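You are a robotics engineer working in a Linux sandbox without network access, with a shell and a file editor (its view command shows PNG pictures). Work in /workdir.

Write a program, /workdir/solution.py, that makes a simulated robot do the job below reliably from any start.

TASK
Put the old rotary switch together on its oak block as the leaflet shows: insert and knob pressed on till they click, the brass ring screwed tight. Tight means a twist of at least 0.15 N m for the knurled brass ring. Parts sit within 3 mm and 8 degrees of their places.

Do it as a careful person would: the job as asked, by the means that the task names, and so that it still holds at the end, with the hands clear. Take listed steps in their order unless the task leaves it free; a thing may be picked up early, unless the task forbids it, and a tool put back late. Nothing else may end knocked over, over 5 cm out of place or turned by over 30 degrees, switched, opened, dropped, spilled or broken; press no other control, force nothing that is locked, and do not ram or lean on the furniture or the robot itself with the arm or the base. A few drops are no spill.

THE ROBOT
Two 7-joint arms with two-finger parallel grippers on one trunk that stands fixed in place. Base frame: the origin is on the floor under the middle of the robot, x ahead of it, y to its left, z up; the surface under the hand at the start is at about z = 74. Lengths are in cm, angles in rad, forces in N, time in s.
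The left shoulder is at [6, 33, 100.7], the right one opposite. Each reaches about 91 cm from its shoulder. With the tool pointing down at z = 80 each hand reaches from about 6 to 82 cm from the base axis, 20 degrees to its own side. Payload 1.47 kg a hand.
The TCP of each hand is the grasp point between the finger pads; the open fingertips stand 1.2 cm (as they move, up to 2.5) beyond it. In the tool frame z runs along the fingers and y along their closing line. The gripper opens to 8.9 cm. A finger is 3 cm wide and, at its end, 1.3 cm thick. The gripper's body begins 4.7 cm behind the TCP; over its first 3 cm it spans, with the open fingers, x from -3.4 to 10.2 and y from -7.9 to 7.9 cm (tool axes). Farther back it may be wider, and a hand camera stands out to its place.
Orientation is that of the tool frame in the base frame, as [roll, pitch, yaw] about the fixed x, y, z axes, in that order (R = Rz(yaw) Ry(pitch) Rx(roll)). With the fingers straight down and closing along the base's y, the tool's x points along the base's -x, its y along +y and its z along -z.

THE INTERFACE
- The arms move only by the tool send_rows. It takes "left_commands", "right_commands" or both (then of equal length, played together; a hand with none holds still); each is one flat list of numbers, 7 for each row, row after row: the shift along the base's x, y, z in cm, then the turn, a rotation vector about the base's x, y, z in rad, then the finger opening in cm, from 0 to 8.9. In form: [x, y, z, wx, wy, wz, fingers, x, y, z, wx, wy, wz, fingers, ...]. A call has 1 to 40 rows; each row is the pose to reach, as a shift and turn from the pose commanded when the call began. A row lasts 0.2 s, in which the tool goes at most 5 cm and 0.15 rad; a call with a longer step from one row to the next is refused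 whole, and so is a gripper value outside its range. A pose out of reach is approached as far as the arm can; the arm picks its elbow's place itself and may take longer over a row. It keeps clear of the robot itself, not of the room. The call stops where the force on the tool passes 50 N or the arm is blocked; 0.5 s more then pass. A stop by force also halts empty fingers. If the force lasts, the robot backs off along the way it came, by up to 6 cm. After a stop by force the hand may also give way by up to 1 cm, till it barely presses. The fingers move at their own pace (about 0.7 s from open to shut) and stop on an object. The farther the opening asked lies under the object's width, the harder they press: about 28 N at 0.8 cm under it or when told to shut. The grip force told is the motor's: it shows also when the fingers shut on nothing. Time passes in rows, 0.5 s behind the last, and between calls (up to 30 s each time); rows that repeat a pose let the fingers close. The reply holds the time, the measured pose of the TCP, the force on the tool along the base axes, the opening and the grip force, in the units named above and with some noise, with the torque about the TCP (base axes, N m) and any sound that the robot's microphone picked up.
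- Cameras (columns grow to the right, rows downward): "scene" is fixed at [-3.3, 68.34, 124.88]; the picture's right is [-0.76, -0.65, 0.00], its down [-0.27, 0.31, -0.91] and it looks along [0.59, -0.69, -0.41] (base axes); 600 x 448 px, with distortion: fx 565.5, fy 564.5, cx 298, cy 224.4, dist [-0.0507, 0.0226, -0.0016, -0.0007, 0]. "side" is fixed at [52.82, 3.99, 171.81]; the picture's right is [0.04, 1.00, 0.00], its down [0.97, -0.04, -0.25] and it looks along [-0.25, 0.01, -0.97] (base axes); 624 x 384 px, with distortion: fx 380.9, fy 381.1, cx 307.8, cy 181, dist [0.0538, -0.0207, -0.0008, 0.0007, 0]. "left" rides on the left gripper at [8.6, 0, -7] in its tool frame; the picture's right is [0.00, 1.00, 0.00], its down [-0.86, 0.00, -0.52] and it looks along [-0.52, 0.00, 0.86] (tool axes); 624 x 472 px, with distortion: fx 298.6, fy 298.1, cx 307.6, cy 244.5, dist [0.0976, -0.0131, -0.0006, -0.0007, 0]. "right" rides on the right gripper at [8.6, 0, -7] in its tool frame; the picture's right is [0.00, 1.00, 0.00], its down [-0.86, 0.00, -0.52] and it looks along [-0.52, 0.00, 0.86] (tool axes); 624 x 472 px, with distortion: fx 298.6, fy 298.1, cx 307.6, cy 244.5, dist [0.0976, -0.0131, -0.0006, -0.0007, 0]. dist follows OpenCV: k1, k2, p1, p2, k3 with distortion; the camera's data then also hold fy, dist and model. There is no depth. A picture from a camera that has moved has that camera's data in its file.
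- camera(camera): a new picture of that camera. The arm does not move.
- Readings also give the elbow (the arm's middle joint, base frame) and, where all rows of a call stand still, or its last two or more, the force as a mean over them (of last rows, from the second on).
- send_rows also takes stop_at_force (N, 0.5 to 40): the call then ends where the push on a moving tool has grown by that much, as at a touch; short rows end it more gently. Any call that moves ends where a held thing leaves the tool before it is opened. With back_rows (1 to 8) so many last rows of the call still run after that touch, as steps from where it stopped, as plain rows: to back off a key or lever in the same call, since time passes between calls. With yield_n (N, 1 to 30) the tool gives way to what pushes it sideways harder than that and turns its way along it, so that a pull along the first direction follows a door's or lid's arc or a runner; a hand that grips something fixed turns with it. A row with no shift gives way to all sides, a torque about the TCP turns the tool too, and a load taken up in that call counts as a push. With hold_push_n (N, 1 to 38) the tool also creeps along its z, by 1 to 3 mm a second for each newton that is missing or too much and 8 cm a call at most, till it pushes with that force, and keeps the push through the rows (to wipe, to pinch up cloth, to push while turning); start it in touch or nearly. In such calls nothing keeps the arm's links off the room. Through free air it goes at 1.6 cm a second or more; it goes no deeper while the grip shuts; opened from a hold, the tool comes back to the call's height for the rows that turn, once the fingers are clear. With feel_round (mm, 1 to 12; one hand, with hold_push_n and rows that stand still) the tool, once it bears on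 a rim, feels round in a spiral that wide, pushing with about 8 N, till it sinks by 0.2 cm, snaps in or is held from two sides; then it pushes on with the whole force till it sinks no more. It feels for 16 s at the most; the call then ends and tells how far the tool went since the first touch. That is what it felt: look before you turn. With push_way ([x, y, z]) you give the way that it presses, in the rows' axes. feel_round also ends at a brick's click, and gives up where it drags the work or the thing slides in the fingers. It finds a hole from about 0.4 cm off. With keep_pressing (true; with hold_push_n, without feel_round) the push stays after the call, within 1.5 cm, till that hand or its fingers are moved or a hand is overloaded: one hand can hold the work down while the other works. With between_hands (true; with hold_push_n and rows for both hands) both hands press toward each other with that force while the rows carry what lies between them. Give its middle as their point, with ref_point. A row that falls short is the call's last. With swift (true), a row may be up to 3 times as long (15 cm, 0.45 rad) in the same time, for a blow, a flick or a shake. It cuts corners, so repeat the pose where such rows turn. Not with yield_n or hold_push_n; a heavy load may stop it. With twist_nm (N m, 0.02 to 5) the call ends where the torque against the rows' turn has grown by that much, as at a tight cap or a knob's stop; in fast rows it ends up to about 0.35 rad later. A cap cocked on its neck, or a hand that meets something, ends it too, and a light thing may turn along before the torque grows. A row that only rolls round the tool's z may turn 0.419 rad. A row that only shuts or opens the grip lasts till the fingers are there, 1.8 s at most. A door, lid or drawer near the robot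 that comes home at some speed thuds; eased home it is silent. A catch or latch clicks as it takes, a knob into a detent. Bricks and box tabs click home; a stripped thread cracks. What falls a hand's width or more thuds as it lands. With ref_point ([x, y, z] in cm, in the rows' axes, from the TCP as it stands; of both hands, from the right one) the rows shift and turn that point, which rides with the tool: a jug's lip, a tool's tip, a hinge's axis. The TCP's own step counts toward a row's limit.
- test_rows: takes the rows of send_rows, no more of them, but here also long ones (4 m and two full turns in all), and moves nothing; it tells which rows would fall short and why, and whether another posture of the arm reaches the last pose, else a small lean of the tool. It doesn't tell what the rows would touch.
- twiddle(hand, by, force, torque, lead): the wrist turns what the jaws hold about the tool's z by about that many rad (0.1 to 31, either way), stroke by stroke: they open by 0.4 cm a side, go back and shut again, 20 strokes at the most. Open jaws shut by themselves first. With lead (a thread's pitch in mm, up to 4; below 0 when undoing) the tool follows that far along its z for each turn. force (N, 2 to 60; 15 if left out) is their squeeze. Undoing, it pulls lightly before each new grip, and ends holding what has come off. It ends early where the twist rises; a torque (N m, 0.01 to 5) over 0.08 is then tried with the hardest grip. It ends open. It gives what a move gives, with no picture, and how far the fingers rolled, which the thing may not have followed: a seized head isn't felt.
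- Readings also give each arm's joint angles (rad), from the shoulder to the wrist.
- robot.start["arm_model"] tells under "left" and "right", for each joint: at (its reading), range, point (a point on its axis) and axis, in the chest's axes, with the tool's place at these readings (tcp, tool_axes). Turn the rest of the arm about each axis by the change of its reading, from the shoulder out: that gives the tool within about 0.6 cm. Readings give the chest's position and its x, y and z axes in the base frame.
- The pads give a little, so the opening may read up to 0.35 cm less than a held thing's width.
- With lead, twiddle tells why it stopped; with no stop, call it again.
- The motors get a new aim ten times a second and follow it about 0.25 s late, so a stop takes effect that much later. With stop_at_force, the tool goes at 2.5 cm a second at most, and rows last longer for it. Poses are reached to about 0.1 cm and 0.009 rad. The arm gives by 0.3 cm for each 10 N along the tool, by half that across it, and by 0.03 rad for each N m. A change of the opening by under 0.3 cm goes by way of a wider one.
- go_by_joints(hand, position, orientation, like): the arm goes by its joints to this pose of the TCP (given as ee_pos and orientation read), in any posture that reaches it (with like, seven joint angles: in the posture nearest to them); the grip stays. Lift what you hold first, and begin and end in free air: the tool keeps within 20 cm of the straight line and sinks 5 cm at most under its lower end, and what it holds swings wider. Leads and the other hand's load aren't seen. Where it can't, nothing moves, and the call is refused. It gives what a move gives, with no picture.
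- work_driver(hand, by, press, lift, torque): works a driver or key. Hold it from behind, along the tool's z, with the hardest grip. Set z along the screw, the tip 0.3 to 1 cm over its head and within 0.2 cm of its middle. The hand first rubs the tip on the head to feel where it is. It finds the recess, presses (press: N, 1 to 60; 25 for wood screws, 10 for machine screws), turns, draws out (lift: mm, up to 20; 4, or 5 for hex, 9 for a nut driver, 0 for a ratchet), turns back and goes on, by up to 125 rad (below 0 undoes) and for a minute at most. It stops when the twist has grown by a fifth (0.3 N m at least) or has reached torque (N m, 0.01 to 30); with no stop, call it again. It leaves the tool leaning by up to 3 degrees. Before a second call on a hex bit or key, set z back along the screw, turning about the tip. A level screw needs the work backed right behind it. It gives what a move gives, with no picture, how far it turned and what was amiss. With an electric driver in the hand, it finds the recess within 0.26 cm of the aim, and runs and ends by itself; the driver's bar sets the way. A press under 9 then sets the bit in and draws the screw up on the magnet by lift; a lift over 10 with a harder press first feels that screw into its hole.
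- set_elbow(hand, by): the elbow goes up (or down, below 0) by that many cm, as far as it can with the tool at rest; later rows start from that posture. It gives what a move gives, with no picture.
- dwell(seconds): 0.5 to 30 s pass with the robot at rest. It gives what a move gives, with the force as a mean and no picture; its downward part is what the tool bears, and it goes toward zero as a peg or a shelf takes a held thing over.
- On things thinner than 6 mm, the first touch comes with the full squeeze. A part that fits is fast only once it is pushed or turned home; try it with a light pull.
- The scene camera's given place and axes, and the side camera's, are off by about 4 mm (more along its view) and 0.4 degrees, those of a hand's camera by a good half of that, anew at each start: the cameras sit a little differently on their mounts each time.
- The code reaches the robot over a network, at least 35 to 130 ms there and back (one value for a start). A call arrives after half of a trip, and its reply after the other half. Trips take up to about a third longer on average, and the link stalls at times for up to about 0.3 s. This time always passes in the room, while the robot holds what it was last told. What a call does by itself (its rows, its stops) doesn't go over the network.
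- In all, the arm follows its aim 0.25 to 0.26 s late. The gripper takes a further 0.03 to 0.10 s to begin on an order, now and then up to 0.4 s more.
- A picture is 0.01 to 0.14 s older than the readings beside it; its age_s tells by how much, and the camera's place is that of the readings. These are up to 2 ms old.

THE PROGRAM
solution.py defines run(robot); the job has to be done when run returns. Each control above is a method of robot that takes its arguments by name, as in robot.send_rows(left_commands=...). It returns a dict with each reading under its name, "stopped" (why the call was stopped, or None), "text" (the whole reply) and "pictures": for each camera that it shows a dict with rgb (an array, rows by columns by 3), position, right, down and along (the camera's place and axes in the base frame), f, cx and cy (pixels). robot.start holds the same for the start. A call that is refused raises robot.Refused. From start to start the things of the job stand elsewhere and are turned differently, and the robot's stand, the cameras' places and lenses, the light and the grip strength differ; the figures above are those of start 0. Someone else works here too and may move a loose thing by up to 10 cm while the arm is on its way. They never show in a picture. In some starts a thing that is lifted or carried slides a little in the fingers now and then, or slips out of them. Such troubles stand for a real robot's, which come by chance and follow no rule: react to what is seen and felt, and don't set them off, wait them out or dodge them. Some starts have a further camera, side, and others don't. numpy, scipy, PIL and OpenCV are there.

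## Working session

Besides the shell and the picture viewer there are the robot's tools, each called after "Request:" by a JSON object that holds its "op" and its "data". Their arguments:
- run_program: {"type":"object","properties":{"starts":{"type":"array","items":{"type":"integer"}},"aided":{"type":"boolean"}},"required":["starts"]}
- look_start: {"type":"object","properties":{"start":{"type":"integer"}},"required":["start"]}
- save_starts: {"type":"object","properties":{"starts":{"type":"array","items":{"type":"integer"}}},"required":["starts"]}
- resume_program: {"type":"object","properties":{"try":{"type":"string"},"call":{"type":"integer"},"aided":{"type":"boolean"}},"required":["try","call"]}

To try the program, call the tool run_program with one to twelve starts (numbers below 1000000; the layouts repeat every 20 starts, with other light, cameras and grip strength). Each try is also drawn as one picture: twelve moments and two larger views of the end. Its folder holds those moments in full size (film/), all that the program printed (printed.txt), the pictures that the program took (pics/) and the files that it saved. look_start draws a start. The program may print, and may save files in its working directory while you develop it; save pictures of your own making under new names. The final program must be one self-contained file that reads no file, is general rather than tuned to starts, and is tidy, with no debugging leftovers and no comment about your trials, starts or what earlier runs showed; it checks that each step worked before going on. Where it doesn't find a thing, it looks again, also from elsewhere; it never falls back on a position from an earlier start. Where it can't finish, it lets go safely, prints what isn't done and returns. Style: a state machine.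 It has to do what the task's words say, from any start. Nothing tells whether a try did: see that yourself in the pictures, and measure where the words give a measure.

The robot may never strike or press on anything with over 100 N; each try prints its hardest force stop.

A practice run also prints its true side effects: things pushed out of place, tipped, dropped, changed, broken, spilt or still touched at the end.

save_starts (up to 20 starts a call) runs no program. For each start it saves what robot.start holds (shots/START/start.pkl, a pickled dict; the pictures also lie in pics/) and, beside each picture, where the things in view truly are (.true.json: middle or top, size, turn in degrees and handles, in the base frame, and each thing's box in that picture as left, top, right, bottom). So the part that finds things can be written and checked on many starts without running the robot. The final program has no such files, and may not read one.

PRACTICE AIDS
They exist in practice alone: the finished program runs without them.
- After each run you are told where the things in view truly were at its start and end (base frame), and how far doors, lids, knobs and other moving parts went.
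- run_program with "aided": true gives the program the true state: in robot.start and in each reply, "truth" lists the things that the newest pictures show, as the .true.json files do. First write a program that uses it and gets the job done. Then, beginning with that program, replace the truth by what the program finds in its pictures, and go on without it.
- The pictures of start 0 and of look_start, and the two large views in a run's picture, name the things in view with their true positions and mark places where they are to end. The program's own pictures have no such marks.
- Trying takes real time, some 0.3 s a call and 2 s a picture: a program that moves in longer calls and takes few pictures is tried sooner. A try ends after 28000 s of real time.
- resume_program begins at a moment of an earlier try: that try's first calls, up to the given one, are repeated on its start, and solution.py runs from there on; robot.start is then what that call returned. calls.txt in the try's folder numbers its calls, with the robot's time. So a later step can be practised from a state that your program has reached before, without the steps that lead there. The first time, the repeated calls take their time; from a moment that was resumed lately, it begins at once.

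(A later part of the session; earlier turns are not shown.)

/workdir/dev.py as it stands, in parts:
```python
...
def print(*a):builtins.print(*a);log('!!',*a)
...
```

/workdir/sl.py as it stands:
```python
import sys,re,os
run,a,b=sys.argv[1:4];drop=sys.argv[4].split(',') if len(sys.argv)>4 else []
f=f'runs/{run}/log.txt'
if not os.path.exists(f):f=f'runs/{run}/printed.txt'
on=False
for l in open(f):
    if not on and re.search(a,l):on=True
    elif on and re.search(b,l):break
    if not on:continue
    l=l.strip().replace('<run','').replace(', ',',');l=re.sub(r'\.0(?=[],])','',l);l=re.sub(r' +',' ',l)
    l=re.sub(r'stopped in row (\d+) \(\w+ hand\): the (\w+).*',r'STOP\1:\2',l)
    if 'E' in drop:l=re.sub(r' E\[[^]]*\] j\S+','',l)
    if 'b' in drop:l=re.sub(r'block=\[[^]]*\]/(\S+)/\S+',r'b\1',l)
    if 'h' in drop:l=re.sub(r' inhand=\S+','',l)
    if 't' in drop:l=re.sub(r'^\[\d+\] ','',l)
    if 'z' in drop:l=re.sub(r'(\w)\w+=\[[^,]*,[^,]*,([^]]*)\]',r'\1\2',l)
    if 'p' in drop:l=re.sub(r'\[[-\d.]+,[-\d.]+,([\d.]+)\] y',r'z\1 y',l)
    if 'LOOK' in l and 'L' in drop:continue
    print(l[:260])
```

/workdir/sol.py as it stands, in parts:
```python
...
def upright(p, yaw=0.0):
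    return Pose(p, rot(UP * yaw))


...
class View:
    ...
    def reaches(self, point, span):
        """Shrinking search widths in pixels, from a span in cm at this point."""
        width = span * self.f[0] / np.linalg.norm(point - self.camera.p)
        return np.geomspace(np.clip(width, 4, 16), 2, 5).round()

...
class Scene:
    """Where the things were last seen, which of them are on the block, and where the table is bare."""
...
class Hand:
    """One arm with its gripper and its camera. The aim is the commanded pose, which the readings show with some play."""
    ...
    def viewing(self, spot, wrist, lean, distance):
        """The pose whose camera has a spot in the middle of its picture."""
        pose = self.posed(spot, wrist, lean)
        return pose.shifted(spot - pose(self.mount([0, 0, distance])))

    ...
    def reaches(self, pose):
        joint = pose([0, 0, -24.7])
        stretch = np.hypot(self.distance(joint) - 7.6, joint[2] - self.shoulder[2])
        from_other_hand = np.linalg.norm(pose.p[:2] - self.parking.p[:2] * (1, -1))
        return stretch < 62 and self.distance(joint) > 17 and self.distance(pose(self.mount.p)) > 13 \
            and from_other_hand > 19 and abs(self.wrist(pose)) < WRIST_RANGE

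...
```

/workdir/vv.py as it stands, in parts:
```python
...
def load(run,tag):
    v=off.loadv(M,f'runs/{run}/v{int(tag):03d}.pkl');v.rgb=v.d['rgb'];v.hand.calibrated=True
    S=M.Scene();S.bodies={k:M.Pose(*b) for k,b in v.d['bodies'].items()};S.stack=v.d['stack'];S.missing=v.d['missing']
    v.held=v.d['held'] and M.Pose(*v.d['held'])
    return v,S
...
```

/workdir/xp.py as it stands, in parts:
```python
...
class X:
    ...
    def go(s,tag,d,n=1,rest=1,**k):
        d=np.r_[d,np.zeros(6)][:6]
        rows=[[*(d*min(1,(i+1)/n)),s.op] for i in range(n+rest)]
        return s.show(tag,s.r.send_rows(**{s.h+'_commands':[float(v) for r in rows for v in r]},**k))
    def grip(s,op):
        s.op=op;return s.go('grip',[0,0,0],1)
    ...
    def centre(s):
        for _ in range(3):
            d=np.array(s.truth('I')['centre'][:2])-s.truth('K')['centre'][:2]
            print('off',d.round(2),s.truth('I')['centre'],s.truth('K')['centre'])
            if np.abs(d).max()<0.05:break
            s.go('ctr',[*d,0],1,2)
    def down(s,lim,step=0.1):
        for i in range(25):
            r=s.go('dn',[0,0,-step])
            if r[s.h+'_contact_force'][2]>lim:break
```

Request:
{"op": "resume_program", "data": {"try": "020_start3", "call": 228, "aided": true}}

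```text
start 3: the program ran to its end; ended at 424 s after 45 calls; force stops 0; side effects: switch knob is still touched; picture: runs/026_start3/film.png
truly, at the start (base frame, cm): oak switch block middle [51.4, -7.1, 75.5], turned -14.0 degrees; round switch cover middle [56.9, 6.7, 75.3], turned 157.0 degrees; porcelain switch insert middle [58.6, 24.4, 76.4], turned 143.0 degrees; knurled brass ring middle [31.3, 29.7, 74.4], turned -167.0 degrees; cream wing knob middle [37.6, -15.4, 75.2], turned -56.0 degrees; porcelain fuse cap middle [54.0, 59.0, 75.6], turned 90.0 degrees; two-hole fuse cover middle [40.0, 56.0, 75.8], turned -8.0 degrees; switch leaflet middle [75.4, 7.6, 87.3], turned -88.0 degrees
truly, at the end (base frame, cm): oak switch block middle [50.9, -7.1, 75.5], turned -22.0 degrees; round switch cover middle [47.0, -5.4, 78.2], turned -94.0 degrees; porcelain switch insert middle [46.9, -5.4, 79.3], turned -23.0 degrees; knurled brass ring middle [46.9, -5.4, 80.0], turned -54.0 degrees; cream wing knob middle [46.9, -5.4, 81.9], turned 156.0 degrees; switch leaflet middle [75.4, 7.6, 87.3], turned -88.0 degrees
/t1 
up 84.41 F [0.3, -0.8, 0.1] Tz 0.01 B74.0/-22 C76.0/-93 I76.0/-23 R78.7/-54 K80.9/156/t1 
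dn 84.4 F [-0.3, 0.1, -1.5] Tz 0.01 B74.0/-22 C76.0/-93 I76.0/-23 R78.7/-54 K80.9/156/t1 
dn 84.27 F [-0.4, -0.2, 0.8] Tz 0.0 B74.0/-22 C76.0/-93 I76.0/-23 R78.7/-54 K80.7/156/t1 
dn 84.14 F [0.4, -0.1, 0.3] Tz 0.01 B74.0/-22 C76.0/-93 I76.0/-23 R78.7/-54 K80.6/156/t1 
dn 84.05 F [-0.2, -0.2, 0.9] Tz -0.03 B74.0/-22 C76.0/-93 I76.0/-23 R78.7/-54 K80.5/156/t1 
dn 83.93 F [0.4, -0.2, -0.2] Tz 0.02 B74.0/-22 C76.0/-93 I76.0/-23 R78.7/-54 K80.4/156/t1 
dn 83.9 F [-0.2, -1.2, 0.8] Tz 0.0 B74.0/-22 C76.0/-94 I76.0/-23 R78.7/-54 K80.3/156/t1 
dn 83.71 F [0.9, -0.5, 0.4] Tz 0.01 B74.0/-22 C76.0/-94 I76.0/-23 R78.7/-54 K80.2/156/t1 
dn 83.59 F [-0.8, 1.0, 0.1] Tz 0.0 B74.0/-22 C76.0/-94 I76.0/-23 R78.7/-54 K80.0/156 
dn 83.59 F [-1.1, 0.8, -0.6] Tz 0.01 B74.0/-22 C76.0/-94 I76.0/-23 R78.7/-54 K80.0/156 
dn 83.5 F [-0.2, 0.6, 0.4] Tz -0.01 B74.0/-22 C76.0/-94 I76.0/-23 R78.7/-54 K79.9/156 
dn 83.39 F [-0.1, 0.2, 0.8] Tz -0.01 B74.0/-22 C76.0/-94 I76.0/-23 R78.7/-54 K79.9/156 
dn 83.37 F [0.0, -0.1, 2.0] Tz -0.01 B74.0/-22 C76.0/-94 I76.0/-23 R78.7/-54 K79.8/156 
dn 83.27 F [-0.2, 0.8, 3.6] Tz -0.01 B74.0/-22 C76.0/-94 I76.0/-23 R78.7/-54 K79.7/156 heard: snap 
dn 83.27 F [-0.7, 1.5, 4.2] Tz 0.02 B74.0/-22 C76.0/-94 I76.0/-23 R78.7/-54 K79.7/156 
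dn 83.27 F [-1.6, 1.9, 6.1] Tz 0.05 B74.0/-22 C76.0/-94 I76.0/-23 R78.7/-54 K79.7/156 
dn 83.27 F [-2.1, 0.9, 7.2] Tz 0.01 B74.0/-22 C76.0/-94 I76.0/-23 R78.7/-54 K79.7/156 
dn 83.27 F [-2.5, 1.4, 10.0] Tz 0.04 B74.0/-22 C76.0/-94 I76.0/-23 R78.7/-54 K79.7/156 
dn 83.27 F [-4.3, 2.7, 11.4] Tz 0.03 B74.0/-22 C76.0/-94 I76.0/-23 R78.7/-54 K79.7/156 
dn 83.27 F [-2.3, 1.1, 11.6] Tz 0.04 B74.0/-22 C76.0/-94 I76.0/-23 R78.7/-54 K79.7/156 
dn 83.27 F [-3.3, 1.5, 13.4] Tz 0.02 B74.0/-22 C76.0/-94 I76.0/-23 R78.7/-54 K79.7/156 
dn 83.25 F [-4.1, 3.7, 15.2] Tz 0.03 B74.0/-22 C76.0/-93 I76.0/-23 R78.7/-54 K79.7/156 heard: pop 
up 83.25 F [-1.2, 0.7, 9.8] Tz 0.08 B74.0/-22 C76.0/-94 I76.0/-23 R78.7/-54 K79.7/156 
up 83.25 F [0.9, -1.1, 5.3] Tz 0.04 B74.0/-22 C76.0/-94 I76.0/-23 R78.7/-54 K79.7/156 
up 83.26 F [1.0, 0.0, -0.7] Tz -0.01 B74.0/-22 C76.0/-94 I76.0/-23 R78.7/-54 K79.7/156 
up 83.52 F [0.4, 0.2, -1.4] Tz 0.0 B74.0/-22 C76.3/-94 I76.2/-23 R78.9/-54 K80.0/156 
up 83.75 F [-0.1, 0.3, -2.1] Tz 0.03 B74.0/-22 C76.5/-94 I76.5/-23 R79.2/-54 K80.2/156 
up 84.14 F [0.6, -0.5, -1.3] Tz 0.01 B74.0/-22 C76.9/-94 I76.9/-23 R79.6/-54 K80.6/156
```

```bash
cd /workdir && cat $(ls -d runs/* | tail -1)/printed.txt | cut -c1-220 | sed -n '9,22p'
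```

```text
dn 83.58 F [0.6, -0.5, 0.7] Tz -0.03 B74.0/-22 C76.0/-93 I76.0/-23 R78.7/-54 K80.0/156 
grip 83.58 F [-0.3, 0.3, -0.6] Tz -0.02 B74.0/-22 C76.0/-93 I76.0/-23 R78.7/-54 K79.9/156 
up 86.09 F [0.3, -0.2, -0.4] Tz 0.03 B74.0/-22 C76.0/-93 I76.0/-23 R78.7/-54 K79.9/156 
grip 86.08 F [0.2, -0.2, 0.1] Tz -0.03 B74.0/-22 C76.0/-93 I76.0/-23 R78.7/-54 K79.9/156 
dn 84.79 F [0.4, 0.6, 0.8] Tz -0.03 B74.0/-22 C76.0/-93 I76.0/-23 R78.7/-54 K79.9/156 stopped in row 12 (left hand): the force on the to
up 85.23 F [0.2, -0.1, 0.7] Tz 0.01 B74.0/-22 C76.0/-93 I76.0/-23 R78.7/-54 K79.9/157 
grip 85.23 F [-0.9, -0.6, 0.3] Tz 0.01 B74.0/-22 C76.0/-93 I76.0/-23 R78.7/-54 K79.9/157 
dn 83.39 F [0.8, 0.1, -0.1] Tz -0.01 B74.0/-22 C76.0/-93 I76.0/-23 R78.7/-54 K79.9/157 
grip 83.4 F [0.2, -0.5, 0.1] Tz -0.01 B74.0/-22 C76.0/-93 I76.0/-23 R78.7/-54 K79.9/156/t1 
up 83.65 F [-0.3, 0.1, -1.0] Tz 0.0 B74.0/-22 C76.0/-93 I76.0/-23 R78.7/-54 K80.1/156/t1 
up 83.84 F [0.9, -0.5, -0.2] Tz -0.01 B74.0/-22 C76.0/-93 I76.0/-23 R78.7/-54 K80.3/156/t1 
up 84.0 F [-0.1, 0.3, -0.4] Tz 0.02 B74.0/-22 C76.0/-93 I76.0/-23 R78.7/-54 K80.5/156/t1 
up 84.22 F [0.7, 0.5, 0.4] Tz 0.04 B74.0/-22 C76.0/-93 I76.0/-23 R78.7/-54 K80.7/156/t1 
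up 84.41 F [0.3, -0.8, 0.1] Tz 0.01 B74.0/-22 C76.0/-93 I76.0/-23 R78.7/-54 K80.9/156/t1 
```

```bash
cd /workdir && cat xp.py > solution.py; cat >> solution.py <<'EOF'
def run(robot):
    x=X(robot,'left',0)
    x.go('up',[0,0,0.3]);x.centre()
    x.go('dn',[0,0,-1.2],8)
    x.down(4)
    x.go('up',[0,0,2.5],8)
    x.go('dn',[0,0,-1.9],12,stop_at_force=4)
    x.down(20,0.15)
    for i in range(6):x.go('up',[0,0,0.3])
EOF
```

```text
(no output)
```

Request:
{"op": "resume_program", "data": {"try": "020_start3", "call": 228, "aided": true}}

```text
start 3: the program ran to its end; ended at 412 s after 34 calls; force stops 0; side effects: switch knob is still touched; picture: runs/027_start3/film.png
truly, at the start (base frame, cm): oak switch block middle [51.4, -7.1, 75.5], turned -14.0 degrees; round switch cover middle [56.9, 6.7, 75.3], turned 157.0 degrees; porcelain switch insert middle [58.6, 24.4, 76.4], turned 143.0 degrees; knurled brass ring middle [31.3, 29.7, 74.4], turned -167.0 degrees; cream wing knob middle [37.6, -15.4, 75.2], turned -56.0 degrees; porcelain fuse cap middle [54.0, 59.0, 75.6], turned 90.0 degrees; two-hole fuse cover middle [40.0, 56.0, 75.8], turned -8.0 degrees; switch leaflet middle [75.4, 7.6, 87.3], turned -88.0 degrees
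truly, at the end (base frame, cm): oak switch block middle [51.0, -7.1, 75.5], turned -22.0 degrees; round switch cover middle [47.0, -5.5, 77.9], turned -93.0 degrees; porcelain switch insert middle [47.0, -5.5, 79.0], turned -23.0 degrees; knurled brass ring middle [47.0, -5.5, 79.7], turned -54.0 degrees; cream wing knob middle [47.0, -5.5, 81.5], turned 156.0 degrees; switch leaflet middle [75.4, 7.6, 87.3], turned -88.0 degrees
/-23 R78.7/-54 K79.8/156 
dn 83.36 F [0.2, -0.1, 2.6] Tz 0.01 B74.0/-22 C76.0/-93 I76.0/-23 R78.7/-54 K79.8/156 
dn 83.27 F [-1.7, 0.6, 3.1] Tz 0.01 B74.0/-22 C76.0/-93 I76.0/-23 R78.7/-54 K79.7/156 heard: snap, pop 
dn 83.27 F [-0.9, 1.6, 4.7] Tz -0.02 B74.0/-22 C76.0/-93 I76.0/-23 R78.7/-54 K79.7/156 
up 85.55 F [0.9, -0.7, -0.8] Tz 0.03 B74.0/-22 C78.3/-93 I78.3/-23 R81.0/-54 K82.0/156 
dn 84.35 F [-1.0, 0.2, 0.2] Tz 0.01 B74.0/-22 C77.1/-93/t1 I77.1/-23/t1 R79.8/-54/t1 K80.8/156 stopped in row 9 (left hand): the force on the too
dn 84.34 F [-1.3, 1.5, 2.6] Tz -0.02 B74.0/-22 C77.1/-93/t1 I77.0/-23/t1 R79.7/-54/t1 K80.8/156/t1 
dn 84.34 F [-1.2, 2.0, 4.5] Tz -0.01 B74.0/-22 C77.0/-93/t1 I77.0/-23/t1 R79.7/-54/t1 K80.8/156/t1 
dn 83.81 F [-0.2, -0.8, -1.1] Tz 0.03 B74.0/-22 C76.5/-93/t1 I76.5/-23/t1 R79.2/-54/t1 K80.3/156 
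dn 83.7 F [-0.5, -0.1, -1.3] Tz 0.01 B74.0/-22 C76.4/-93 I76.4/-23 R79.1/-54 K80.1/156 
dn 83.52 F [0.0, -0.5, -1.4] Tz 0.0 B74.0/-22 C76.2/-93 I76.2/-23 R78.9/-54 K80.0/156 
dn 83.45 F [0.0, 0.0, -0.7] Tz 0.03 B74.0/-22 C76.2/-93 I76.2/-23 R78.9/-54 K79.9/156 
dn 83.39 F [0.3, -0.6, 0.9] Tz 0.0 B74.0/-22 C76.1/-93 I76.1/-23 R78.8/-54 K79.8/156 
dn 83.37 F [-1.1, 0.9, 2.9] Tz 0.0 B74.0/-22 C76.1/-93 I76.1/-23 R78.8/-54 K79.8/156 
dn 83.26 F [-1.5, 1.9, 4.3] Tz 0.0 B74.0/-22 C76.0/-93 I76.0/-23 R78.7/-54 K79.7/156 
dn 83.26 F [-3.5, 0.9, 6.9] Tz 0.04 B74.0/-22 C76.0/-93 I76.0/-23 R78.7/-54 K79.7/156 
dn 83.26 F [-2.1, 2.4, 8.3] Tz -0.02 B74.0/-22 C76.0/-93 I76.0/-23 R78.7/-54 K79.7/156 
dn 83.25 F [-2.1, 1.2, 9.8] Tz 0.01 B74.0/-22 C76.0/-93 I76.0/-23 R78.7/-54 K79.7/156 
dn 83.25 F [-5.7, 3.5, 13.8] Tz 0.04 B74.0/-22 C76.0/-93 I76.0/-23 R78.7/-54 K79.7/156 
dn 83.25 F [-6.3, 4.9, 15.7] Tz 0.03 B74.0/-22 C76.0/-93 I76.0/-23 R78.7/-54 K79.7/156 
dn 83.25 F [-5.0, 4.6, 18.3] Tz 0.04 B74.0/-22 C76.0/-93 I76.0/-23 R78.7/-54 K79.7/156 
dn 83.25 F [-6.2, 5.3, 20.2] Tz 0.05 B74.0/-22 C76.0/-93 I76.0/-23 R78.7/-54 K79.7/156 
up 83.25 F [-4.4, 4.2, 15.2] Tz 0.03 B74.0/-22 C76.0/-93 I76.0/-23 R78.7/-54 K79.7/156 
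up 83.25 F [-3.3, 1.2, 9.7] Tz 0.07 B74.0/-22 C76.0/-93 I76.0/-23 R78.7/-54 K79.7/156 
up 83.25 F [-0.4, -0.1, 4.2] Tz 0.01 B74.0/-22 C76.0/-93 I76.0/-23 R78.7/-54 K79.7/156 
up 83.25 F [0.8, -0.9, 2.2] Tz 0.02 B74.0/-22 C76.0/-93 I76.0/-23 R78.7/-54 K79.7/156 
up 83.39 F [0.9, -0.6, -1.2] Tz -0.02 B74.0/-22 C76.1/-93 I76.1/-23 R78.8/-54 K79.9/156 
up 83.76 F [-0.4, -0.3, -1.9] Tz -0.01 B74.0/-22 C76.5/-93 I76.5/-23 R79.2/-54 K80.2/156
```

```bash
cd /workdir && cat $(ls -d runs/* | tail -1)/printed.txt | cut -c1-220 | sed -n '9,16p'
```

```text
dn 83.51 F [0.6, -0.6, 0.6] Tz -0.03 B74.0/-22 C76.0/-93 I76.0/-23 R78.7/-54 K80.0/156 
dn 83.39 F [-0.2, 0.2, 0.2] Tz -0.02 B74.0/-22 C76.0/-93 I76.0/-23 R78.7/-54 K79.9/156 
dn 83.37 F [-0.5, 0.3, 1.0] Tz -0.01 B74.0/-22 C76.0/-93 I76.0/-23 R78.7/-54 K79.8/156 
dn 83.36 F [0.2, -0.1, 2.6] Tz 0.01 B74.0/-22 C76.0/-93 I76.0/-23 R78.7/-54 K79.8/156 
dn 83.27 F [-1.7, 0.6, 3.1] Tz 0.01 B74.0/-22 C76.0/-93 I76.0/-23 R78.7/-54 K79.7/156 heard: snap, pop 
dn 83.27 F [-0.9, 1.6, 4.7] Tz -0.02 B74.0/-22 C76.0/-93 I76.0/-23 R78.7/-54 K79.7/156 
up 85.55 F [0.9, -0.7, -0.8] Tz 0.03 B74.0/-22 C78.3/-93 I78.3/-23 R81.0/-54 K82.0/156 
dn 84.35 F [-1.0, 0.2, 0.2] Tz 0.01 B74.0/-22 C77.1/-93/t1 I77.1/-23/t1 R79.8/-54/t1 K80.8/156 stopped in row 9 (left hand): the force on the too
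```

```bash
cd /workdir && cat xp.py > solution.py; cat >> solution.py <<'EOF'
def run(robot):
    x=X(robot,'left',0)
    x.go('up',[0,0,0.3]);x.centre()
    x.go('dn',[0,0,-1.2],8)
    x.down(4)
    x.grip(3.2)
    x.go('dn',[0,0,-3],15,stop_at_force=2)
    x.down(20,0.3)
    x.go('up',[0,0,2.5],8)
    x.grip(7)
    x.go('dn',[0,0,78.4-x.last['left_ee_pos'][2]],8,stop_at_force=4)
    x.grip(0)
    x.go('up',[0,0,0.6],3)
    x.down(15,0.15)
    for i in range(4):x.go('up',[0,0,0.4])
EOF
```

```text
(no output)
```

Request:
{"op": "resume_program", "data": {"try": "020_start3", "call": 228, "aided": true}}

```text
start 3: the program ran to its end; ended at 417 s after 36 calls; force stops 0; side effects: switch cover is still touched; picture: runs/028_start3/film.png
truly, at the start (base frame, cm): oak switch block middle [51.4, -7.1, 75.5], turned -14.0 degrees; round switch cover middle [56.9, 6.7, 75.3], turned 157.0 degrees; porcelain switch insert middle [58.6, 24.4, 76.4], turned 143.0 degrees; knurled brass ring middle [31.3, 29.7, 74.4], turned -167.0 degrees; cream wing knob middle [37.6, -15.4, 75.2], turned -56.0 degrees; porcelain fuse cap middle [54.0, 59.0, 75.6], turned 90.0 degrees; two-hole fuse cover middle [40.0, 56.0, 75.8], turned -8.0 degrees; switch leaflet middle [75.4, 7.6, 87.3], turned -88.0 degrees
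truly, at the end (base frame, cm): oak switch block middle [51.1, -7.2, 76.2], turned -22.0 degrees; round switch cover middle [47.2, -5.6, 78.1], turned -93.0 degrees; porcelain switch insert middle [47.1, -5.6, 79.2], turned -23.0 degrees; knurled brass ring middle [47.1, -5.6, 79.9], turned -54.0 degrees; cream wing knob middle [47.1, -5.6, 81.7], turned 156.0 degrees; switch leaflet middle [75.4, 7.6, 87.3], turned -88.0 degrees
heard: snap, pop 
dn 83.27 F [-0.9, 1.6, 4.7] Tz -0.02 B74.0/-22 C76.0/-93 I76.0/-23 R78.7/-54 K79.7/156 
grip 83.27 F [-0.8, 0.1, 0.3] Tz 0.03 B74.0/-22 C76.0/-93 I76.0/-23 R78.7/-54 K79.7/156 
dn 81.16 F [-0.3, 0.3, -0.1] Tz 0.0 B74.0/-22 C76.0/-93 I76.0/-23 R78.7/-54 K79.7/156 heard: snap stopped in row 11 (left hand): the force on the to
dn 81.13 F [-0.9, 1.0, 4.8] Tz -0.04 B74.0/-22 C76.0/-93 I76.0/-23 R78.7/-54 K79.7/156 
dn 81.12 F [-3.5, 3.1, 10.2] Tz 0.02 B74.0/-22 C76.0/-93 I76.0/-23 R78.7/-54 K79.7/156 
dn 81.11 F [-3.6, 3.9, 12.9] Tz -0.01 B74.0/-22 C76.0/-93 I76.0/-23 R78.7/-54 K79.7/156 
dn 81.1 F [-5.9, 5.0, 19.7] Tz 0.04 B74.0/-22 C76.0/-93 I76.0/-23 R78.7/-54 K79.7/156 
dn 81.09 F [-7.1, 6.3, 23.3] Tz 0.02 B74.0/-22 C76.0/-93 I76.0/-23 R78.7/-54 K79.7/156 
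up 81.16 F [-0.4, -0.1, 2.1] Tz -0.01 B74.0/-22 C76.0/-93 I76.0/-23 R78.7/-54 K79.7/156 stopped in row 6 (left hand): the held thing left 
grip 81.18 F [-0.2, 0.3, 0.4] Tz 0.01 B74.0/-22 C76.0/-93 I76.0/-23 R78.7/-54 K79.7/156 
dn 78.36 F [0.2, -0.3, 0.1] Tz -0.01 B74.0/-22 C76.0/-93 I76.0/-23 R78.7/-54 K79.7/156 
grip 78.39 F [0.3, -0.6, 0.0] Tz -0.01 B74.0/-22 C76.0/-93 I76.0/-23 R78.7/-54 K79.7/156 
up 78.85 F [-0.1, -0.3, -3.2] Tz 0.03 B74.4/-22 C76.5/-93 I76.5/-23 R79.1/-54 K80.2/156 
dn 78.71 F [0.1, 0.3, -3.0] Tz 0.01 B74.3/-22 C76.4/-93 I76.3/-23 R79.0/-54 K80.1/156 
dn 78.63 F [0.7, -0.3, -2.2] Tz 0.0 B74.2/-22 C76.3/-93 I76.2/-23 R78.9/-54 K80.0/156 
dn 78.43 F [-0.6, 0.0, -2.5] Tz -0.03 B74.0/-22 C76.1/-93 I76.0/-23 R78.7/-54 K79.8/156 
dn 78.4 F [0.4, -0.2, -0.9] Tz -0.01 B74.0/-22 C76.0/-93 I76.0/-23 R78.7/-54 K79.7/156 
dn 78.4 F [-0.4, 1.0, 2.8] Tz 0.06 B74.0/-22 C76.0/-93 I76.0/-23 R78.7/-54 K79.7/156 
dn 78.4 F [-2.1, 2.4, 5.4] Tz 0.02 B74.0/-22 C76.0/-93 I76.0/-23 R78.7/-54 K79.7/156 
dn 78.39 F [-2.2, 2.6, 9.0] Tz 0.03 B74.0/-22 C76.0/-93 I76.0/-23 R78.7/-54 K79.7/156 
dn 78.39 F [-1.8, 2.9, 8.9] Tz 0.0 B74.0/-22 C76.0/-93 I76.0/-23 R78.7/-54 K79.7/156 
dn 78.39 F [-3.1, 4.4, 13.0] Tz 0.0 B74.0/-22 C76.0/-93 I76.0/-23 R78.7/-54 K79.7/156 
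dn 78.39 F [-5.1, 5.5, 15.3] Tz 0.07 B74.0/-22 C76.0/-93 I76.0/-23 R78.7/-54 K79.7/156 
up 78.39 F [-1.3, 2.1, 8.5] Tz 0.1 B74.0/-22 C76.0/-93 I76.0/-23 R78.7/-54 K79.7/156 
up 78.39 F [1.1, -0.9, 2.7] Tz -0.03 B74.0/-22 C76.0/-93 I76.0/-23 R78.7/-54 K79.7/156 
up 78.55 F [0.7, -0.4, -2.3] Tz -0.01 B74.1/-22 C76.2/-93 I76.2/-23 R78.8/-54 K79.9/156 
up 79.12 F [0.7, 0.5, -2.4] Tz 0.04 B74.7/-22 C76.7/-93 I76.7/-23 R79.4/-54 K80.5/156
```

```bash
cd /workdir && cat $(ls -d runs/* | tail -1)/printed.txt | cut -c1-220 | sed -n '13,28p'
```

```text
dn 83.27 F [-1.7, 0.6, 3.2] Tz 0.01 B74.0/-22 C76.0/-93 I76.0/-23 R78.7/-54 K79.7/156 heard: snap, pop 
dn 83.27 F [-0.9, 1.6, 4.7] Tz -0.02 B74.0/-22 C76.0/-93 I76.0/-23 R78.7/-54 K79.7/156 
grip 83.27 F [-0.8, 0.1, 0.3] Tz 0.03 B74.0/-22 C76.0/-93 I76.0/-23 R78.7/-54 K79.7/156 
dn 81.16 F [-0.3, 0.3, -0.1] Tz 0.0 B74.0/-22 C76.0/-93 I76.0/-23 R78.7/-54 K79.7/156 heard: snap stopped in row 11 (left hand): the force on the to
dn 81.13 F [-0.9, 1.0, 4.8] Tz -0.04 B74.0/-22 C76.0/-93 I76.0/-23 R78.7/-54 K79.7/156 
dn 81.12 F [-3.5, 3.1, 10.2] Tz 0.02 B74.0/-22 C76.0/-93 I76.0/-23 R78.7/-54 K79.7/156 
dn 81.11 F [-3.6, 3.9, 12.9] Tz -0.01 B74.0/-22 C76.0/-93 I76.0/-23 R78.7/-54 K79.7/156 
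dn 81.1 F [-5.9, 5.0, 19.7] Tz 0.04 B74.0/-22 C76.0/-93 I76.0/-23 R78.7/-54 K79.7/156 
dn 81.09 F [-7.1, 6.3, 23.3] Tz 0.02 B74.0/-22 C76.0/-93 I76.0/-23 R78.7/-54 K79.7/156 
up 81.16 F [-0.4, -0.1, 2.1] Tz -0.01 B74.0/-22 C76.0/-93 I76.0/-23 R78.7/-54 K79.7/156 stopped in row 6 (left hand): the held thing left 
grip 81.18 F [-0.2, 0.3, 0.4] Tz 0.01 B74.0/-22 C76.0/-93 I76.0/-23 R78.7/-54 K79.7/156 
dn 78.36 F [0.2, -0.3, 0.1] Tz -0.01 B74.0/-22 C76.0/-93 I76.0/-23 R78.7/-54 K79.7/156 
grip 78.39 F [0.3, -0.6, 0.0] Tz -0.01 B74.0/-22 C76.0/-93 I76.0/-23 R78.7/-54 K79.7/156 
up 78.85 F [-0.1, -0.3, -3.2] Tz 0.03 B74.4/-22 C76.5/-93 I76.5/-23 R79.1/-54 K80.2/156 
dn 78.71 F [0.1, 0.3, -3.0] Tz 0.01 B74.3/-22 C76.4/-93 I76.3/-23 R79.0/-54 K80.1/156 
dn 78.63 F [0.7, -0.3, -2.2] Tz 0.0 B74.2/-22 C76.3/-93 I76.2/-23 R78.9/-54 K80.0/156 
```

```bash
cd /workdir && ls shots | tr '\n' ' '; cat > t10.py <<'EOF'
import pickle,numpy as np,sys
from sol import *
class R: pass
r=R();r.start=pickle.load(open('shots/8/start.pkl','rb'))
S=Scene();H=Hand(r,'left',S,Counter());
block=upright([36.16,-22.8,74],np.radians(52))
for wrist, lean in ((2.5, 0), (1.5, 0.35), (0.5, 0), (1.2, -0.25)):
  for side in (1,-1):
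    p=H.viewing(block([1.5,0,2]),side*wrist,lean,21)
    print(wrist*side,lean,p.p.round(1),'wristpt',p([0,0,-24.7]).round(1),'cam',p(H.mount.p).round(1),H.reaches(p))
print(H.model)
EOF
python t10.py; tail -5 runs/020_start8/calls.txt; sed -n 1,22p runs/020_start8/calls.txt
```

```text
0 1 10 11 12 13 14 15 16 17 18 19 2 3 4 5 6 7 8 9 2.5 0 [ 37.3 -19.4  87.1] wristpt [ 37.3 -19.4 111.8] cam [ 38.4 -10.8  94. ] True
-2.5 0 [ 35.  -20.7  87.1] wristpt [ 35.  -20.7 111.8] cam [ 27.1 -17.3  94. ] True
1.5 0.35 [ 35.6 -22.3  87.2] wristpt [ 27.9 -26.  110.4] cam [ 40.7 -19.9  96.6] True
-1.5 0.35 [ 38.5 -20.7  87.2] wristpt [ 45.5 -16.  110.4] cam [ 33.7 -23.8  96.6] True
0.5 0 [ 39.  -22.8  87.1] wristpt [ 39.  -22.8 111.8] cam [ 46.3 -27.3  94. ] True
-0.5 0 [ 37.2 -23.9  87.1] wristpt [ 37.2 -23.9 111.8] cam [ 37.3 -32.5  94. ] False
1.2 -0.25 [ 42.  -20.9  86.2] wristpt [ 48.  -20.  110.1] cam [ 51.9 -19.5  90.7] True
-1.2 -0.25 [ 34.  -25.5  86.2] wristpt [ 30.1 -30.2 110.1] cam [ 27.6 -33.2  90.7] False
{'at': [1.32523, -0.29077, -0.7772, 2.06525, -0.21084, 1.29172, -2.5131], 'range': [[-3.05433, 3.05433], [-2.02458, 2.05949], [-3.05433, 3.05433], [-0.05236, 3.15905], [-3.05433, 3.05433], [-1.65806, 3.10669], [-3.05433, 3.05433]], 'point': [[6.0, 33.0, 0.0], [6.0, 33.0, 0.0], [3.96, 41.15, 28.07], [8.4, 38.57, 29.14], [37.68, 19.3, 27.02], [37.68, 19.3, 27.02], [43.84, 14.83, 17.33]], 'axis': [[0.0, 0.0, -1.0], [0.97, 0.2432, 0.0], [0.0697, -0.2781, -0.958], [0.5282, 0.825, -0.2011], [-0.778, 0.565, 0.2747], [0.5877, 0.8091, 0.0001], [-0.0006, 0.0004, 1.0]], 'slides': [False, False, False, False, False, False, False], 'tcp': [43.85, 14.83, 2.35], 'tool_axes': [[-1.0, -0.0004, -0.0006], [-0.0004, 1.0, -0.0004], [0.0006, -0.0004, -1.0]]}
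106 143.9 s go_by_joints
107 145.3 s go_by_joints
108 146.7 s go_by_joints
109 148.0 s go_by_joints
110 149.5 s go_by_joints
1 9.5 s go_by_joints
2 11.3 s go_by_joints
3 13.2 s go_by_joints
4 13.2 s camera
5 15.3 s go_by_joints
6 17.1 s go_by_joints
7 19.0 s go_by_joints
8 19.0 s camera
9 20.8 s go_by_joints
10 22.2 s go_by_joints
11 23.7 s go_by_joints
12 25.2 s go_by_joints
13 26.6 s go_by_joints
14 26.6 s camera
15 28.1 s send_rows
16 29.4 s send_rows
17 29.5 s camera
18 32.8 s go_by_joints
19 34.0 s go_by_joints
20 35.3 s go_by_joints
21 36.5 s go_by_joints
22 36.6 s camera
```

View /workdir/runs/020_start8/film.png

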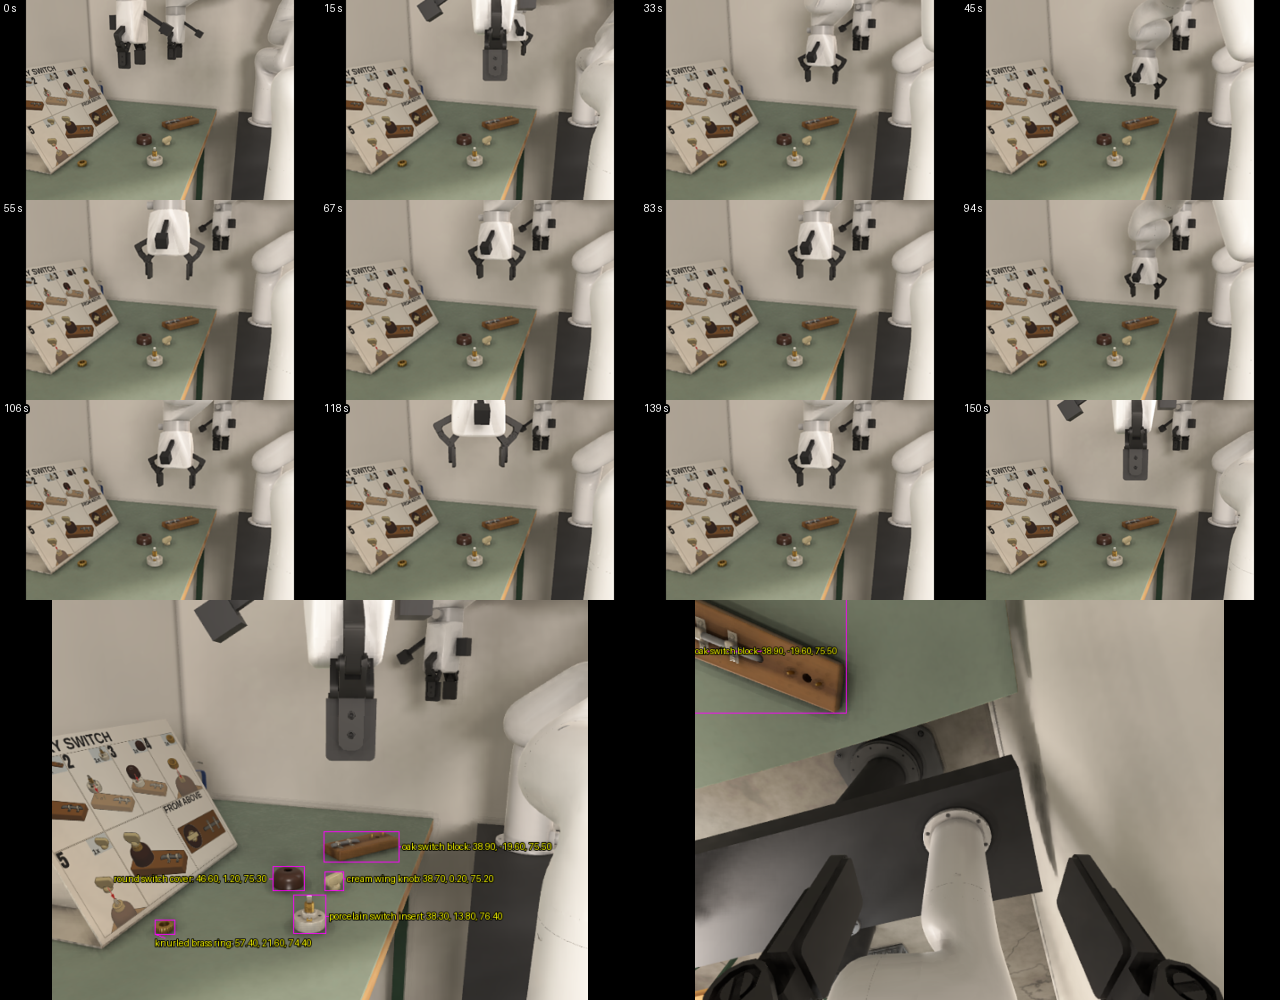

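```bash
cd /workdir && python sl.py 020_start14 '== CALIB' '== GRASP cover' E,L,t | grep -v "swing\|FIT measure_held" | cut -c1-200 | head -130
```

```text
== CALIBRATE insert clicks 0 turns 0.00
SEE follow block True [0.99] <[30.21,-40.16,74] 1.0> err=[-0.19,0.02,0]/-0
SEE follow block True [0.98] <[30.3,-40.21,74] 1.1> err=[-0.1,-0.04,0]/0
SEE follow block True [0.93] <[30.46,-40.3,74] 1.1> err=[0.06,-0.12,0]/0
SEE follow block True [0.95] <[30.57,-40.03,74] 1.0> err=[0.17,0.14,0]/-0
FIT calibrate block 0.99 <[30.38,-40.16,74] 1.0> [-0.09 -0.01 0.26] 4
== LOCATE insert clicks 0 turns 0.00
== GRASP insert clicks 0 turns 0.00
r grip<grasp [35.03,-36.35,86.15] y-127 F[-0.5,-0.1,0.2] Tz0.01 o6.62 block=[30.4,-40.18,74]/1/0 insert=[32.1,10.1,74]/77/0
SEE follow insert True [0.97] <[32.07,10.11,74] 77.2> err=[-0.03,0.01,-0]/0
r move<grasp [31.9,10.08,83.03] y-13 F[0,-0.3,-0.3] Tz-0.02 o6.62 block=[30.4,-40.18,74]/1/0 insert=[32.1,10.1,74]/77/0
r move<grasp [32.17,10.1,76.65] y-13 F[-0.5,-0.3,-0.3] Tz-0.02 o6.62 block=[30.4,-40.18,74]/1/0 insert=[32.1,10.1,74]/77/0 inhand=[0.07,-0.01,2.65]
r move<settle [32.17,10.11,76.67] y-13 F[-0.3,0.1,0.8] Tz0.0 o6.62 block=[30.4,-40.18,74]/1/0 insert=[32.1,10.1,74]/77/0 inhand=[0.07,-0.02,2.67]
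r move<settle [32.04,10.15,76.66] y-13 F[-0.4,0.1,0.7] Tz0.0 o6.62 block=[30.4,-40.18,74]/1/0 insert=[32.1,10.1,74]/77/0 inhand=[-0.06,-0.03,2.66]
SEE follow insert True [0.9] <[32.07,10.09,74] 77.6> err=[-0.03,-0.01,0]/1
r grip<grasp [32.06,10.14,76.65] y-13 F[-0.1,0.4,-0.6] Tz0.02 o4.57 block=[30.4,-40.18,74]/1/0 insert=[32,10.2,74]/77/0 inhand=[0.06,0.04,2.65]
HELD <[0.04,-0.01,2.59] -89.8>
r move<rise [31.99,10.16,78.17] y-13 F[0.4,0.3,-0.7] Tz0.01 o4.57 block=[30.4,-40.18,74]/1/0 insert=[32,10.2,75.5]/77/0 inhand=[-0.01,0.04,2.67]
r move<rise [32.07,10.23,85.99] y-13 F[0.3,-0.1,-0.1] Tz0.03 o4.57 block=[30.4,-40.18,74]/1/0 insert=[32,10.2,83.3]/77/0 inhand=[0.05,-0.05,2.69]
== LOCATE insert clicks 0 turns 0.00
== ALIGN insert clicks 0 turns 0.00
r move<align [30.47,-40.16,82.63] y-89 F[0.6,-0.1,-0.4] Tz0.03 o4.57 block=[30.4,-40.18,74]/1/0 insert=[30.5,-40.1,80]/1/0 inhand=[0.07,0.03,2.63]
HELD <[0.08,-0.01,2.57] -89.8>
SEE follow block True [0.96] <[30.38,-40.14,74] 1.0> err=[-0.03,0.04,0]/0
r move<align [30.35,-40.21,80.13] y-89 F[0.1,0.2,-0.1] Tz0.01 o4.57 block=[30.4,-40.18,74]/1/0 insert=[30.4,-40.2,77.5]/1/0 inhand=[0.02,0.05,2.63]
HELD <[0.08,-0.01,2.56] -89.8>
SEE follow block True [0.89] <[30.46,-40.15,74] 1.0> err=[0.06,0.02,0]/0
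r move<align [30.52,-40.23,80.11] y-89 F[0.6,0.3,0] Tz-0.02 o4.57 block=[30.4,-40.18,74]/1/0 insert=[30.5,-40.2,77.4]/1/0 inhand=[0.04,-0.02,2.71]
== SEAT insert clicks 0 turns 0.00
r move<seat [30.48,-40.36,79.75] y-89 F[-0.4,-0.5,-0.1] Tz-0.01 o4.57 block=[30.4,-40.18,74]/1/0 insert=[30.5,-40.3,77.1]/1/0 inhand=[0.06,0.02,2.65] | STOP6:force
!! insert,seat: the insert did not go on
== RECOVER insert clicks 0 turns 0.00
r move<rise [30.48,-40.14,87] y-89 F[-0.2,-0.7,-0.3] Tz0.04 o4.57 block=[30.4,-40.18,74]/1/0 insert=[30.5,-40.1,84.3]/1/0 inhand=[0.04,0.02,2.7]
== LOCATE insert clicks 0 turns 0.00
== ALIGN insert clicks 0 turns 0.00
r move<align [30.34,-40.13,82.65] y-89 F[0.3,-0.3,-1.1] Tz-0.02 o4.57 block=[30.4,-40.18,74]/1/0 insert=[30.4,-40.1,80]/1/0 inhand=[0.03,0.06,2.65]
HELD <[0.08,-0.01,2.57] -89.8>
SEE follow block True [0.92] <[30.37,-40.15,74] 1.0> err=[-0.03,0.02,0]/-0
r move<align [30.35,-40.14,80.22] y-89 F[-0.2,0.2,-0.4] Tz-0.01 o4.57 block=[30.4,-40.18,74]/1/0 insert=[30.4,-40.1,77.6]/1/0 inhand=[0.04,0.05,2.62]
HELD <[0.08,-0.01,2.56] -89.8>
SEE follow block True [0.89] <[30.46,-40.15,74] 1.0> err=[0.06,0.03,0]/-0
r move<align [30.46,-40.23,80.21] y-89 F[0.2,0.6,-0.7] Tz0.02 o4.57 block=[30.4,-40.18,74]/1/0 insert=[30.5,-40.2,77.5]/1/0 inhand=[0.03,0.04,2.71]
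== SEAT insert clicks 0 turns 0.00
r move<seat [30.61,-40.32,79.76] y-89 F[-0.1,-1.4,0.7] Tz0.01 o4.57 block=[30.4,-40.18,74]/1/0 insert=[30.6,-40.3,77.1]/1/0 inhand=[0.02,-0.01,2.66] | STOP5:force
!! insert,seat: the insert did not go on
== RECOVER insert clicks 0 turns 0.00
r move<rise [30.53,-40.39,86.93] y-89 F[0.4,0.6,-0.5] Tz-0.02 o4.57 block=[30.4,-40.18,74]/1/0 insert=[30.5,-40.4,84.3]/1/0 inhand=[-0.01,-0.03,2.63]
== LOCATE insert clicks 0 turns 0.00
== ALIGN insert clicks 0 turns 0.00
r move<align [30.47,-40.22,82.69] y-89 F[-0.2,-0.3,0] Tz-0.01 o4.57 block=[30.4,-40.18,74]/1/0 insert=[30.5,-40.2,80]/1/0 inhand=[0.02,0.03,2.69]
HELD <[0.08,-0.01,2.57] -89.8>
SEE follow block True [0.95] <[30.39,-40.14,74] 1.0> err=[-0.01,0.04,0]/-0
r move<align [30.46,-40.28,80.18] y-89 F[-0.2,0.9,-1.6] Tz0.03 o4.57 block=[30.4,-40.18,74]/1/0 insert=[30.5,-40.2,77.5]/1/0 inhand=[0.08,0.04,2.68]
HELD <[0.08,-0.01,2.57] -89.8>
SEE follow block True [0.97] <[30.49,-40.15,74] 0.9> err=[0.09,0.03,0]/-0
r move<align [30.54,-40.22,80.17] y-89 F[0.1,0.1,-0.4] Tz-0.01 o4.57 block=[30.4,-40.18,74]/1/0 insert=[30.6,-40.2,77.5]/1/0 inhand=[0.02,0.06,2.67]
== SEAT insert clicks 0 turns 0.00
r move<seat [30.46,-40.23,79.59] y-89 F[0.2,0,-1.3] Tz0.03 o4.57 block=[30.4,-40.18,74]/1/0 insert=[30.5,-40.2,76.9]/1/0 inhand=[0.03,0.04,2.69] | STOP5:force
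!! insert,seat: the insert did not go on
== RECOVER insert clicks 0 turns 0.00
r move<rise [30.45,-40.21,86.93] y-89 F[0,0.9,-1] Tz0.04 o4.57 block=[30.4,-40.18,74]/1/0 insert=[30.4,-40.2,84.3]/1/0 inhand=[0.01,-0.05,2.63]
== LOCATE insert clicks 0 turns 0.00
== ALIGN insert clicks 0 turns 0.00
r move<align [30.42,-40.3,82.73] y-89 F[0.4,0.3,-0.8] Tz-0.01 o4.57 block=[30.4,-40.18,74]/1/0 insert=[30.4,-40.3,80]/1/0 inhand=[0,-0.02,2.73]
HELD <[0.08,-0.01,2.57] -89.8>
SEE follow block True [0.88] <[30.43,-40.15,74] 1.0> err=[0.03,0.02,0]/0
r move<align [30.49,-40.25,80.13] y-89 F[-0.2,-0.3,-1.2] Tz-0.01 o4.57 block=[30.4,-40.18,74]/1/0 insert=[30.5,-40.2,77.5]/1/0 inhand=[0.05,0.01,2.63]
HELD <[0.06,-0.01,2.57] -89.8>
SEE follow block True [0.89] <[30.53,-40.15,74] 1.0> err=[0.13,0.02,0]/-0
r move<align [30.56,-40.17,80.13] y-89 F[0,-0.1,-0.9] Tz0.0 o4.57 block=[30.4,-40.18,74]/1/0 insert=[30.5,-40.1,77.5]/1/0 inhand=[0.07,-0.06,2.63]
== SEAT insert clicks 0 turns 0.00
r move<seat [30.48,-40.13,79.61] y-89 F[-0.3,0.1,-0.5] Tz-0.04 o4.57 block=[30.4,-40.18,74]/1/0 insert=[30.5,-40.1,76.9]/1/0 inhand=[0.03,0.02,2.71] | STOP5:force
!! insert,seat: the insert did not go on
== RECOVER insert clicks 0 turns 0.00
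r move<rise [30.57,-40.06,86.93] y-89 F[0.1,-0.4,-0.5] Tz-0.02 o4.57 block=[30.4,-40.18,74]/1/0 insert=[30.6,-40,84.3]/1/0 inhand=[0.06,0.03,2.63]
== LOCATE insert clicks 0 turns 0.00
== ALIGN insert clicks 0 turns 0.00
r move<align [30.63,-40.14,82.69] y-89 F[1.1,1,-0.5] Tz-0.02 o4.57 block=[30.4,-40.18,74]/1/0 insert=[30.6,-40.1,80]/1/0 inhand=[0.04,-0.03,2.69]
HELD <[0.04,-0.01,2.59] -89.8>
SEE follow block True [0.96] <[30.47,-40.14,74] 1.0> err=[0.07,0.03,0]/0
r move<align [30.49,-40.17,80.26] y-89 F[0.4,0.9,-0.7] Tz0.02 o4.57 block=[30.4,-40.18,74]/1/0 insert=[30.5,-40.1,77.6]/1/0 inhand=[0.07,0.02,2.66]
HELD <[0.04,-0.01,2.59] -89.7>
SEE follow block True [0.96] <[30.49,-40.15,74] 1.1> err=[0.09,0.02,0]/0
r move<align [30.5,-40.17,80.14] y-89 F[0.4,0.5,-1.3] Tz-0.02 o4.57 block=[30.4,-40.18,74]/1/0 insert=[30.5,-40.1,77.5]/1/0 inhand=[0.07,-0,2.64]
== SEAT insert clicks 0 turns 0.00
r move<seat [30.49,-40.18,79.59] y-89 F[0,-0.5,-0.4] Tz0.04 o4.57 block=[30.5,-40.18,74]/1/0 insert=[30.5,-40.1,76.9]/1/0 inhand=[0.08,0.01,2.69] | STOP6:force
!! insert,seat: the insert did not go on
== RECOVER insert clicks 0 turns 0.00
r move<rise [30.46,-40.34,86.91] y-89 F[0,0.5,-0.6] Tz-0.01 o4.57 block=[30.5,-40.18,74]/1/0 insert=[30.5,-40.3,84.2]/1/0 inhand=[0.04,0.04,2.71]
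== LOCATE insert clicks 0 turns 0.00
== ALIGN insert clicks 0 turns 0.00
r move<align [30.46,-40.09,82.6] y-89 F[0.6,-0.5,-0.6] Tz0.03 o4.57 block=[30.5,-40.18,74]/1/0 insert=[30.5,-40.1,79.9]/1/0 inhand=[-0.01,0.04,2.7]
HELD <[0.04,-0.01,2.59] -89.7>
SEE follow block True [0.97] <[30.45,-40.16,74] 1.1> err=[-0.05,0.01,0]/0
r move<align [30.46,-40.16,80.07] y-89 F[-0.2,0.2,-0.8] Tz0.01 o4.57 block=[30.5,-40.18,74]/1/0 insert=[30.5,-40.1,77.4]/1/0 inhand=[0.06,0.05,2.67]
HELD <[0.04,-0.01,2.59] -89.7>
SEE follow block True [0.89] <[30.53,-40.15,74] 1.1> err=[0.03,0.02,0]/0
r move<align [30.56,-40.23,80.15] y-89 F[0.6,0.8,0] Tz-0.04 o4.57 block=[30.5,-40.18,74]/1/0 insert=[30.6,-40.2,77.5]/1/0 inhand=[0.03,0.04,2.65]
== SEAT insert clicks 0 turns 0.00
r move<seat [30.55,-40.24,79.66] y-89 F[0,-0.4,0.3] Tz0.02 o4.57 block=[30.5,-40.18,74]/1/0 insert=[30.6,-40.2,77]/1/0 inhand=[0.04,0.06,2.66] | STOP6:force
!! insert,seat: the insert did not go on
== RECOVER insert clicks 0 turns 0.00
r move<rise [30.57,-40.19,86.93] y-89 F[0,-0.8,-0.8] Tz0.03 o4.57 block=[30.5,-40.18,74]/1/0 insert=[30.6,-40.2,84.3]/1/0 inhand=[-0.01,0.03,2.63]
== LOCATE insert clicks 0 turns 0.00
== ALIGN insert clicks 0 turns 0.00
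r move<align [30.52,-40.14,82.65] y-89 F[0.3,-0.1,-0.2] Tz0.0 o4.57 block=[30.5,-40.18,74]/1/0 insert=[30.5,-40.1,80]/1/0 inhand=[0.04,-0.02,2.65]
HELD <[0.03,-0.01,2.6] -89.7>
SEE follow block True [0.96] <[30.48,-40.16,74] 1.0> err=[-0.03,0.02,0]/-0
r move<align [30.51,-40.25,80.24] y-89 F[-1,-0.3,-0.9] Tz0.01 o4.57 block=[30.5,-40.18,74]/1/0 insert=[30.5,-40.2,77.6]/1/0 inhand=[0.05,-0.01,2.64]
HELD <[0.04,-0.01,2.59] -89.7>
SEE follow block True [0.96] <[30.57,-40.16,74] 1.0> err=[0.07,0.01,0]/-0
r move<align [30.66,-40.24,80.14] y-89 F[0.1,0.1,-0.7] Tz-0.01 o4.57 block=[30.5,-40.18,74]/1/0 insert=[30.7,-40.2,77.5]/1/0 inhand=[0.04,0.04,2.64]
r move<settle [30.66,-40.23,80.21] y-89 F[0,0,-0.9] Tz-0.03 o4.57 block=[30.5,-40.18,74]/1/0 insert=[30.7,-40.2,77.5]/1/0 inhand=[0.03,0.04,2.71]
r move<settle [30.65,-40.23,80.2] y-89 F[0.2,-0.3,0.3] Tz-0.05 o4.57 block=[30.5,-40.18,74]/1/0 insert=[30.7,-40.2,77.5]/1/0 inhand=[0.03,0.05,2.7]
r move<settle [30.62,-40.2,80.18] y-88 F[0,-0.8,-1.5] Tz-0.01 o4.57 block=[30.5,-40.18,74]/1/0 insert=[30.6,-40.2,77.5]/2/0 inhand=[0,-0.02,2.68]
== SEAT insert clicks 0 turns 0.00
r move<seat [30.48,-40.16,78.69] y-88 F[-0.8,-0.3,-1] Tz0.03 o4.57 block=[30.5,-40.18,74]/1/0 insert=[30.5,-40.1,76]/2/0 inhand=[0.05,0.02,2.69] | heard: snap STOP13:force
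r grip<seat [30.53,-40.18,78.72] y-88 F[-0.3,-0.4,0.4] Tz-0.02 o6.23 block=[30.5,-40.18,74]/1/0 insert=[30.5,-40.1,76]/2/0 inhand=[0.08,-0.03,2.72]
== INSPECT insert clicks 1 turns 0.00
r move<rise [30.7,-40,87.03] y-88 F[0.3,0,0.1] Tz0.01 o6.23 block=[30.5,-40.18,74]/1/0 insert=[30.5,-40.1,76]/2/0
SEE follow block True [0.95] <[30.52,-40.15,74] 1.0> err=[0.02,0.03,0]/0
SEE search_stack insert True [0.98,0.98,0.98] <[30.51,-40.12,76.06] -178.7> err=[0.01,-0.02,0.06]/-1
== LOCATE cover clicks 1 turns 0.00
```

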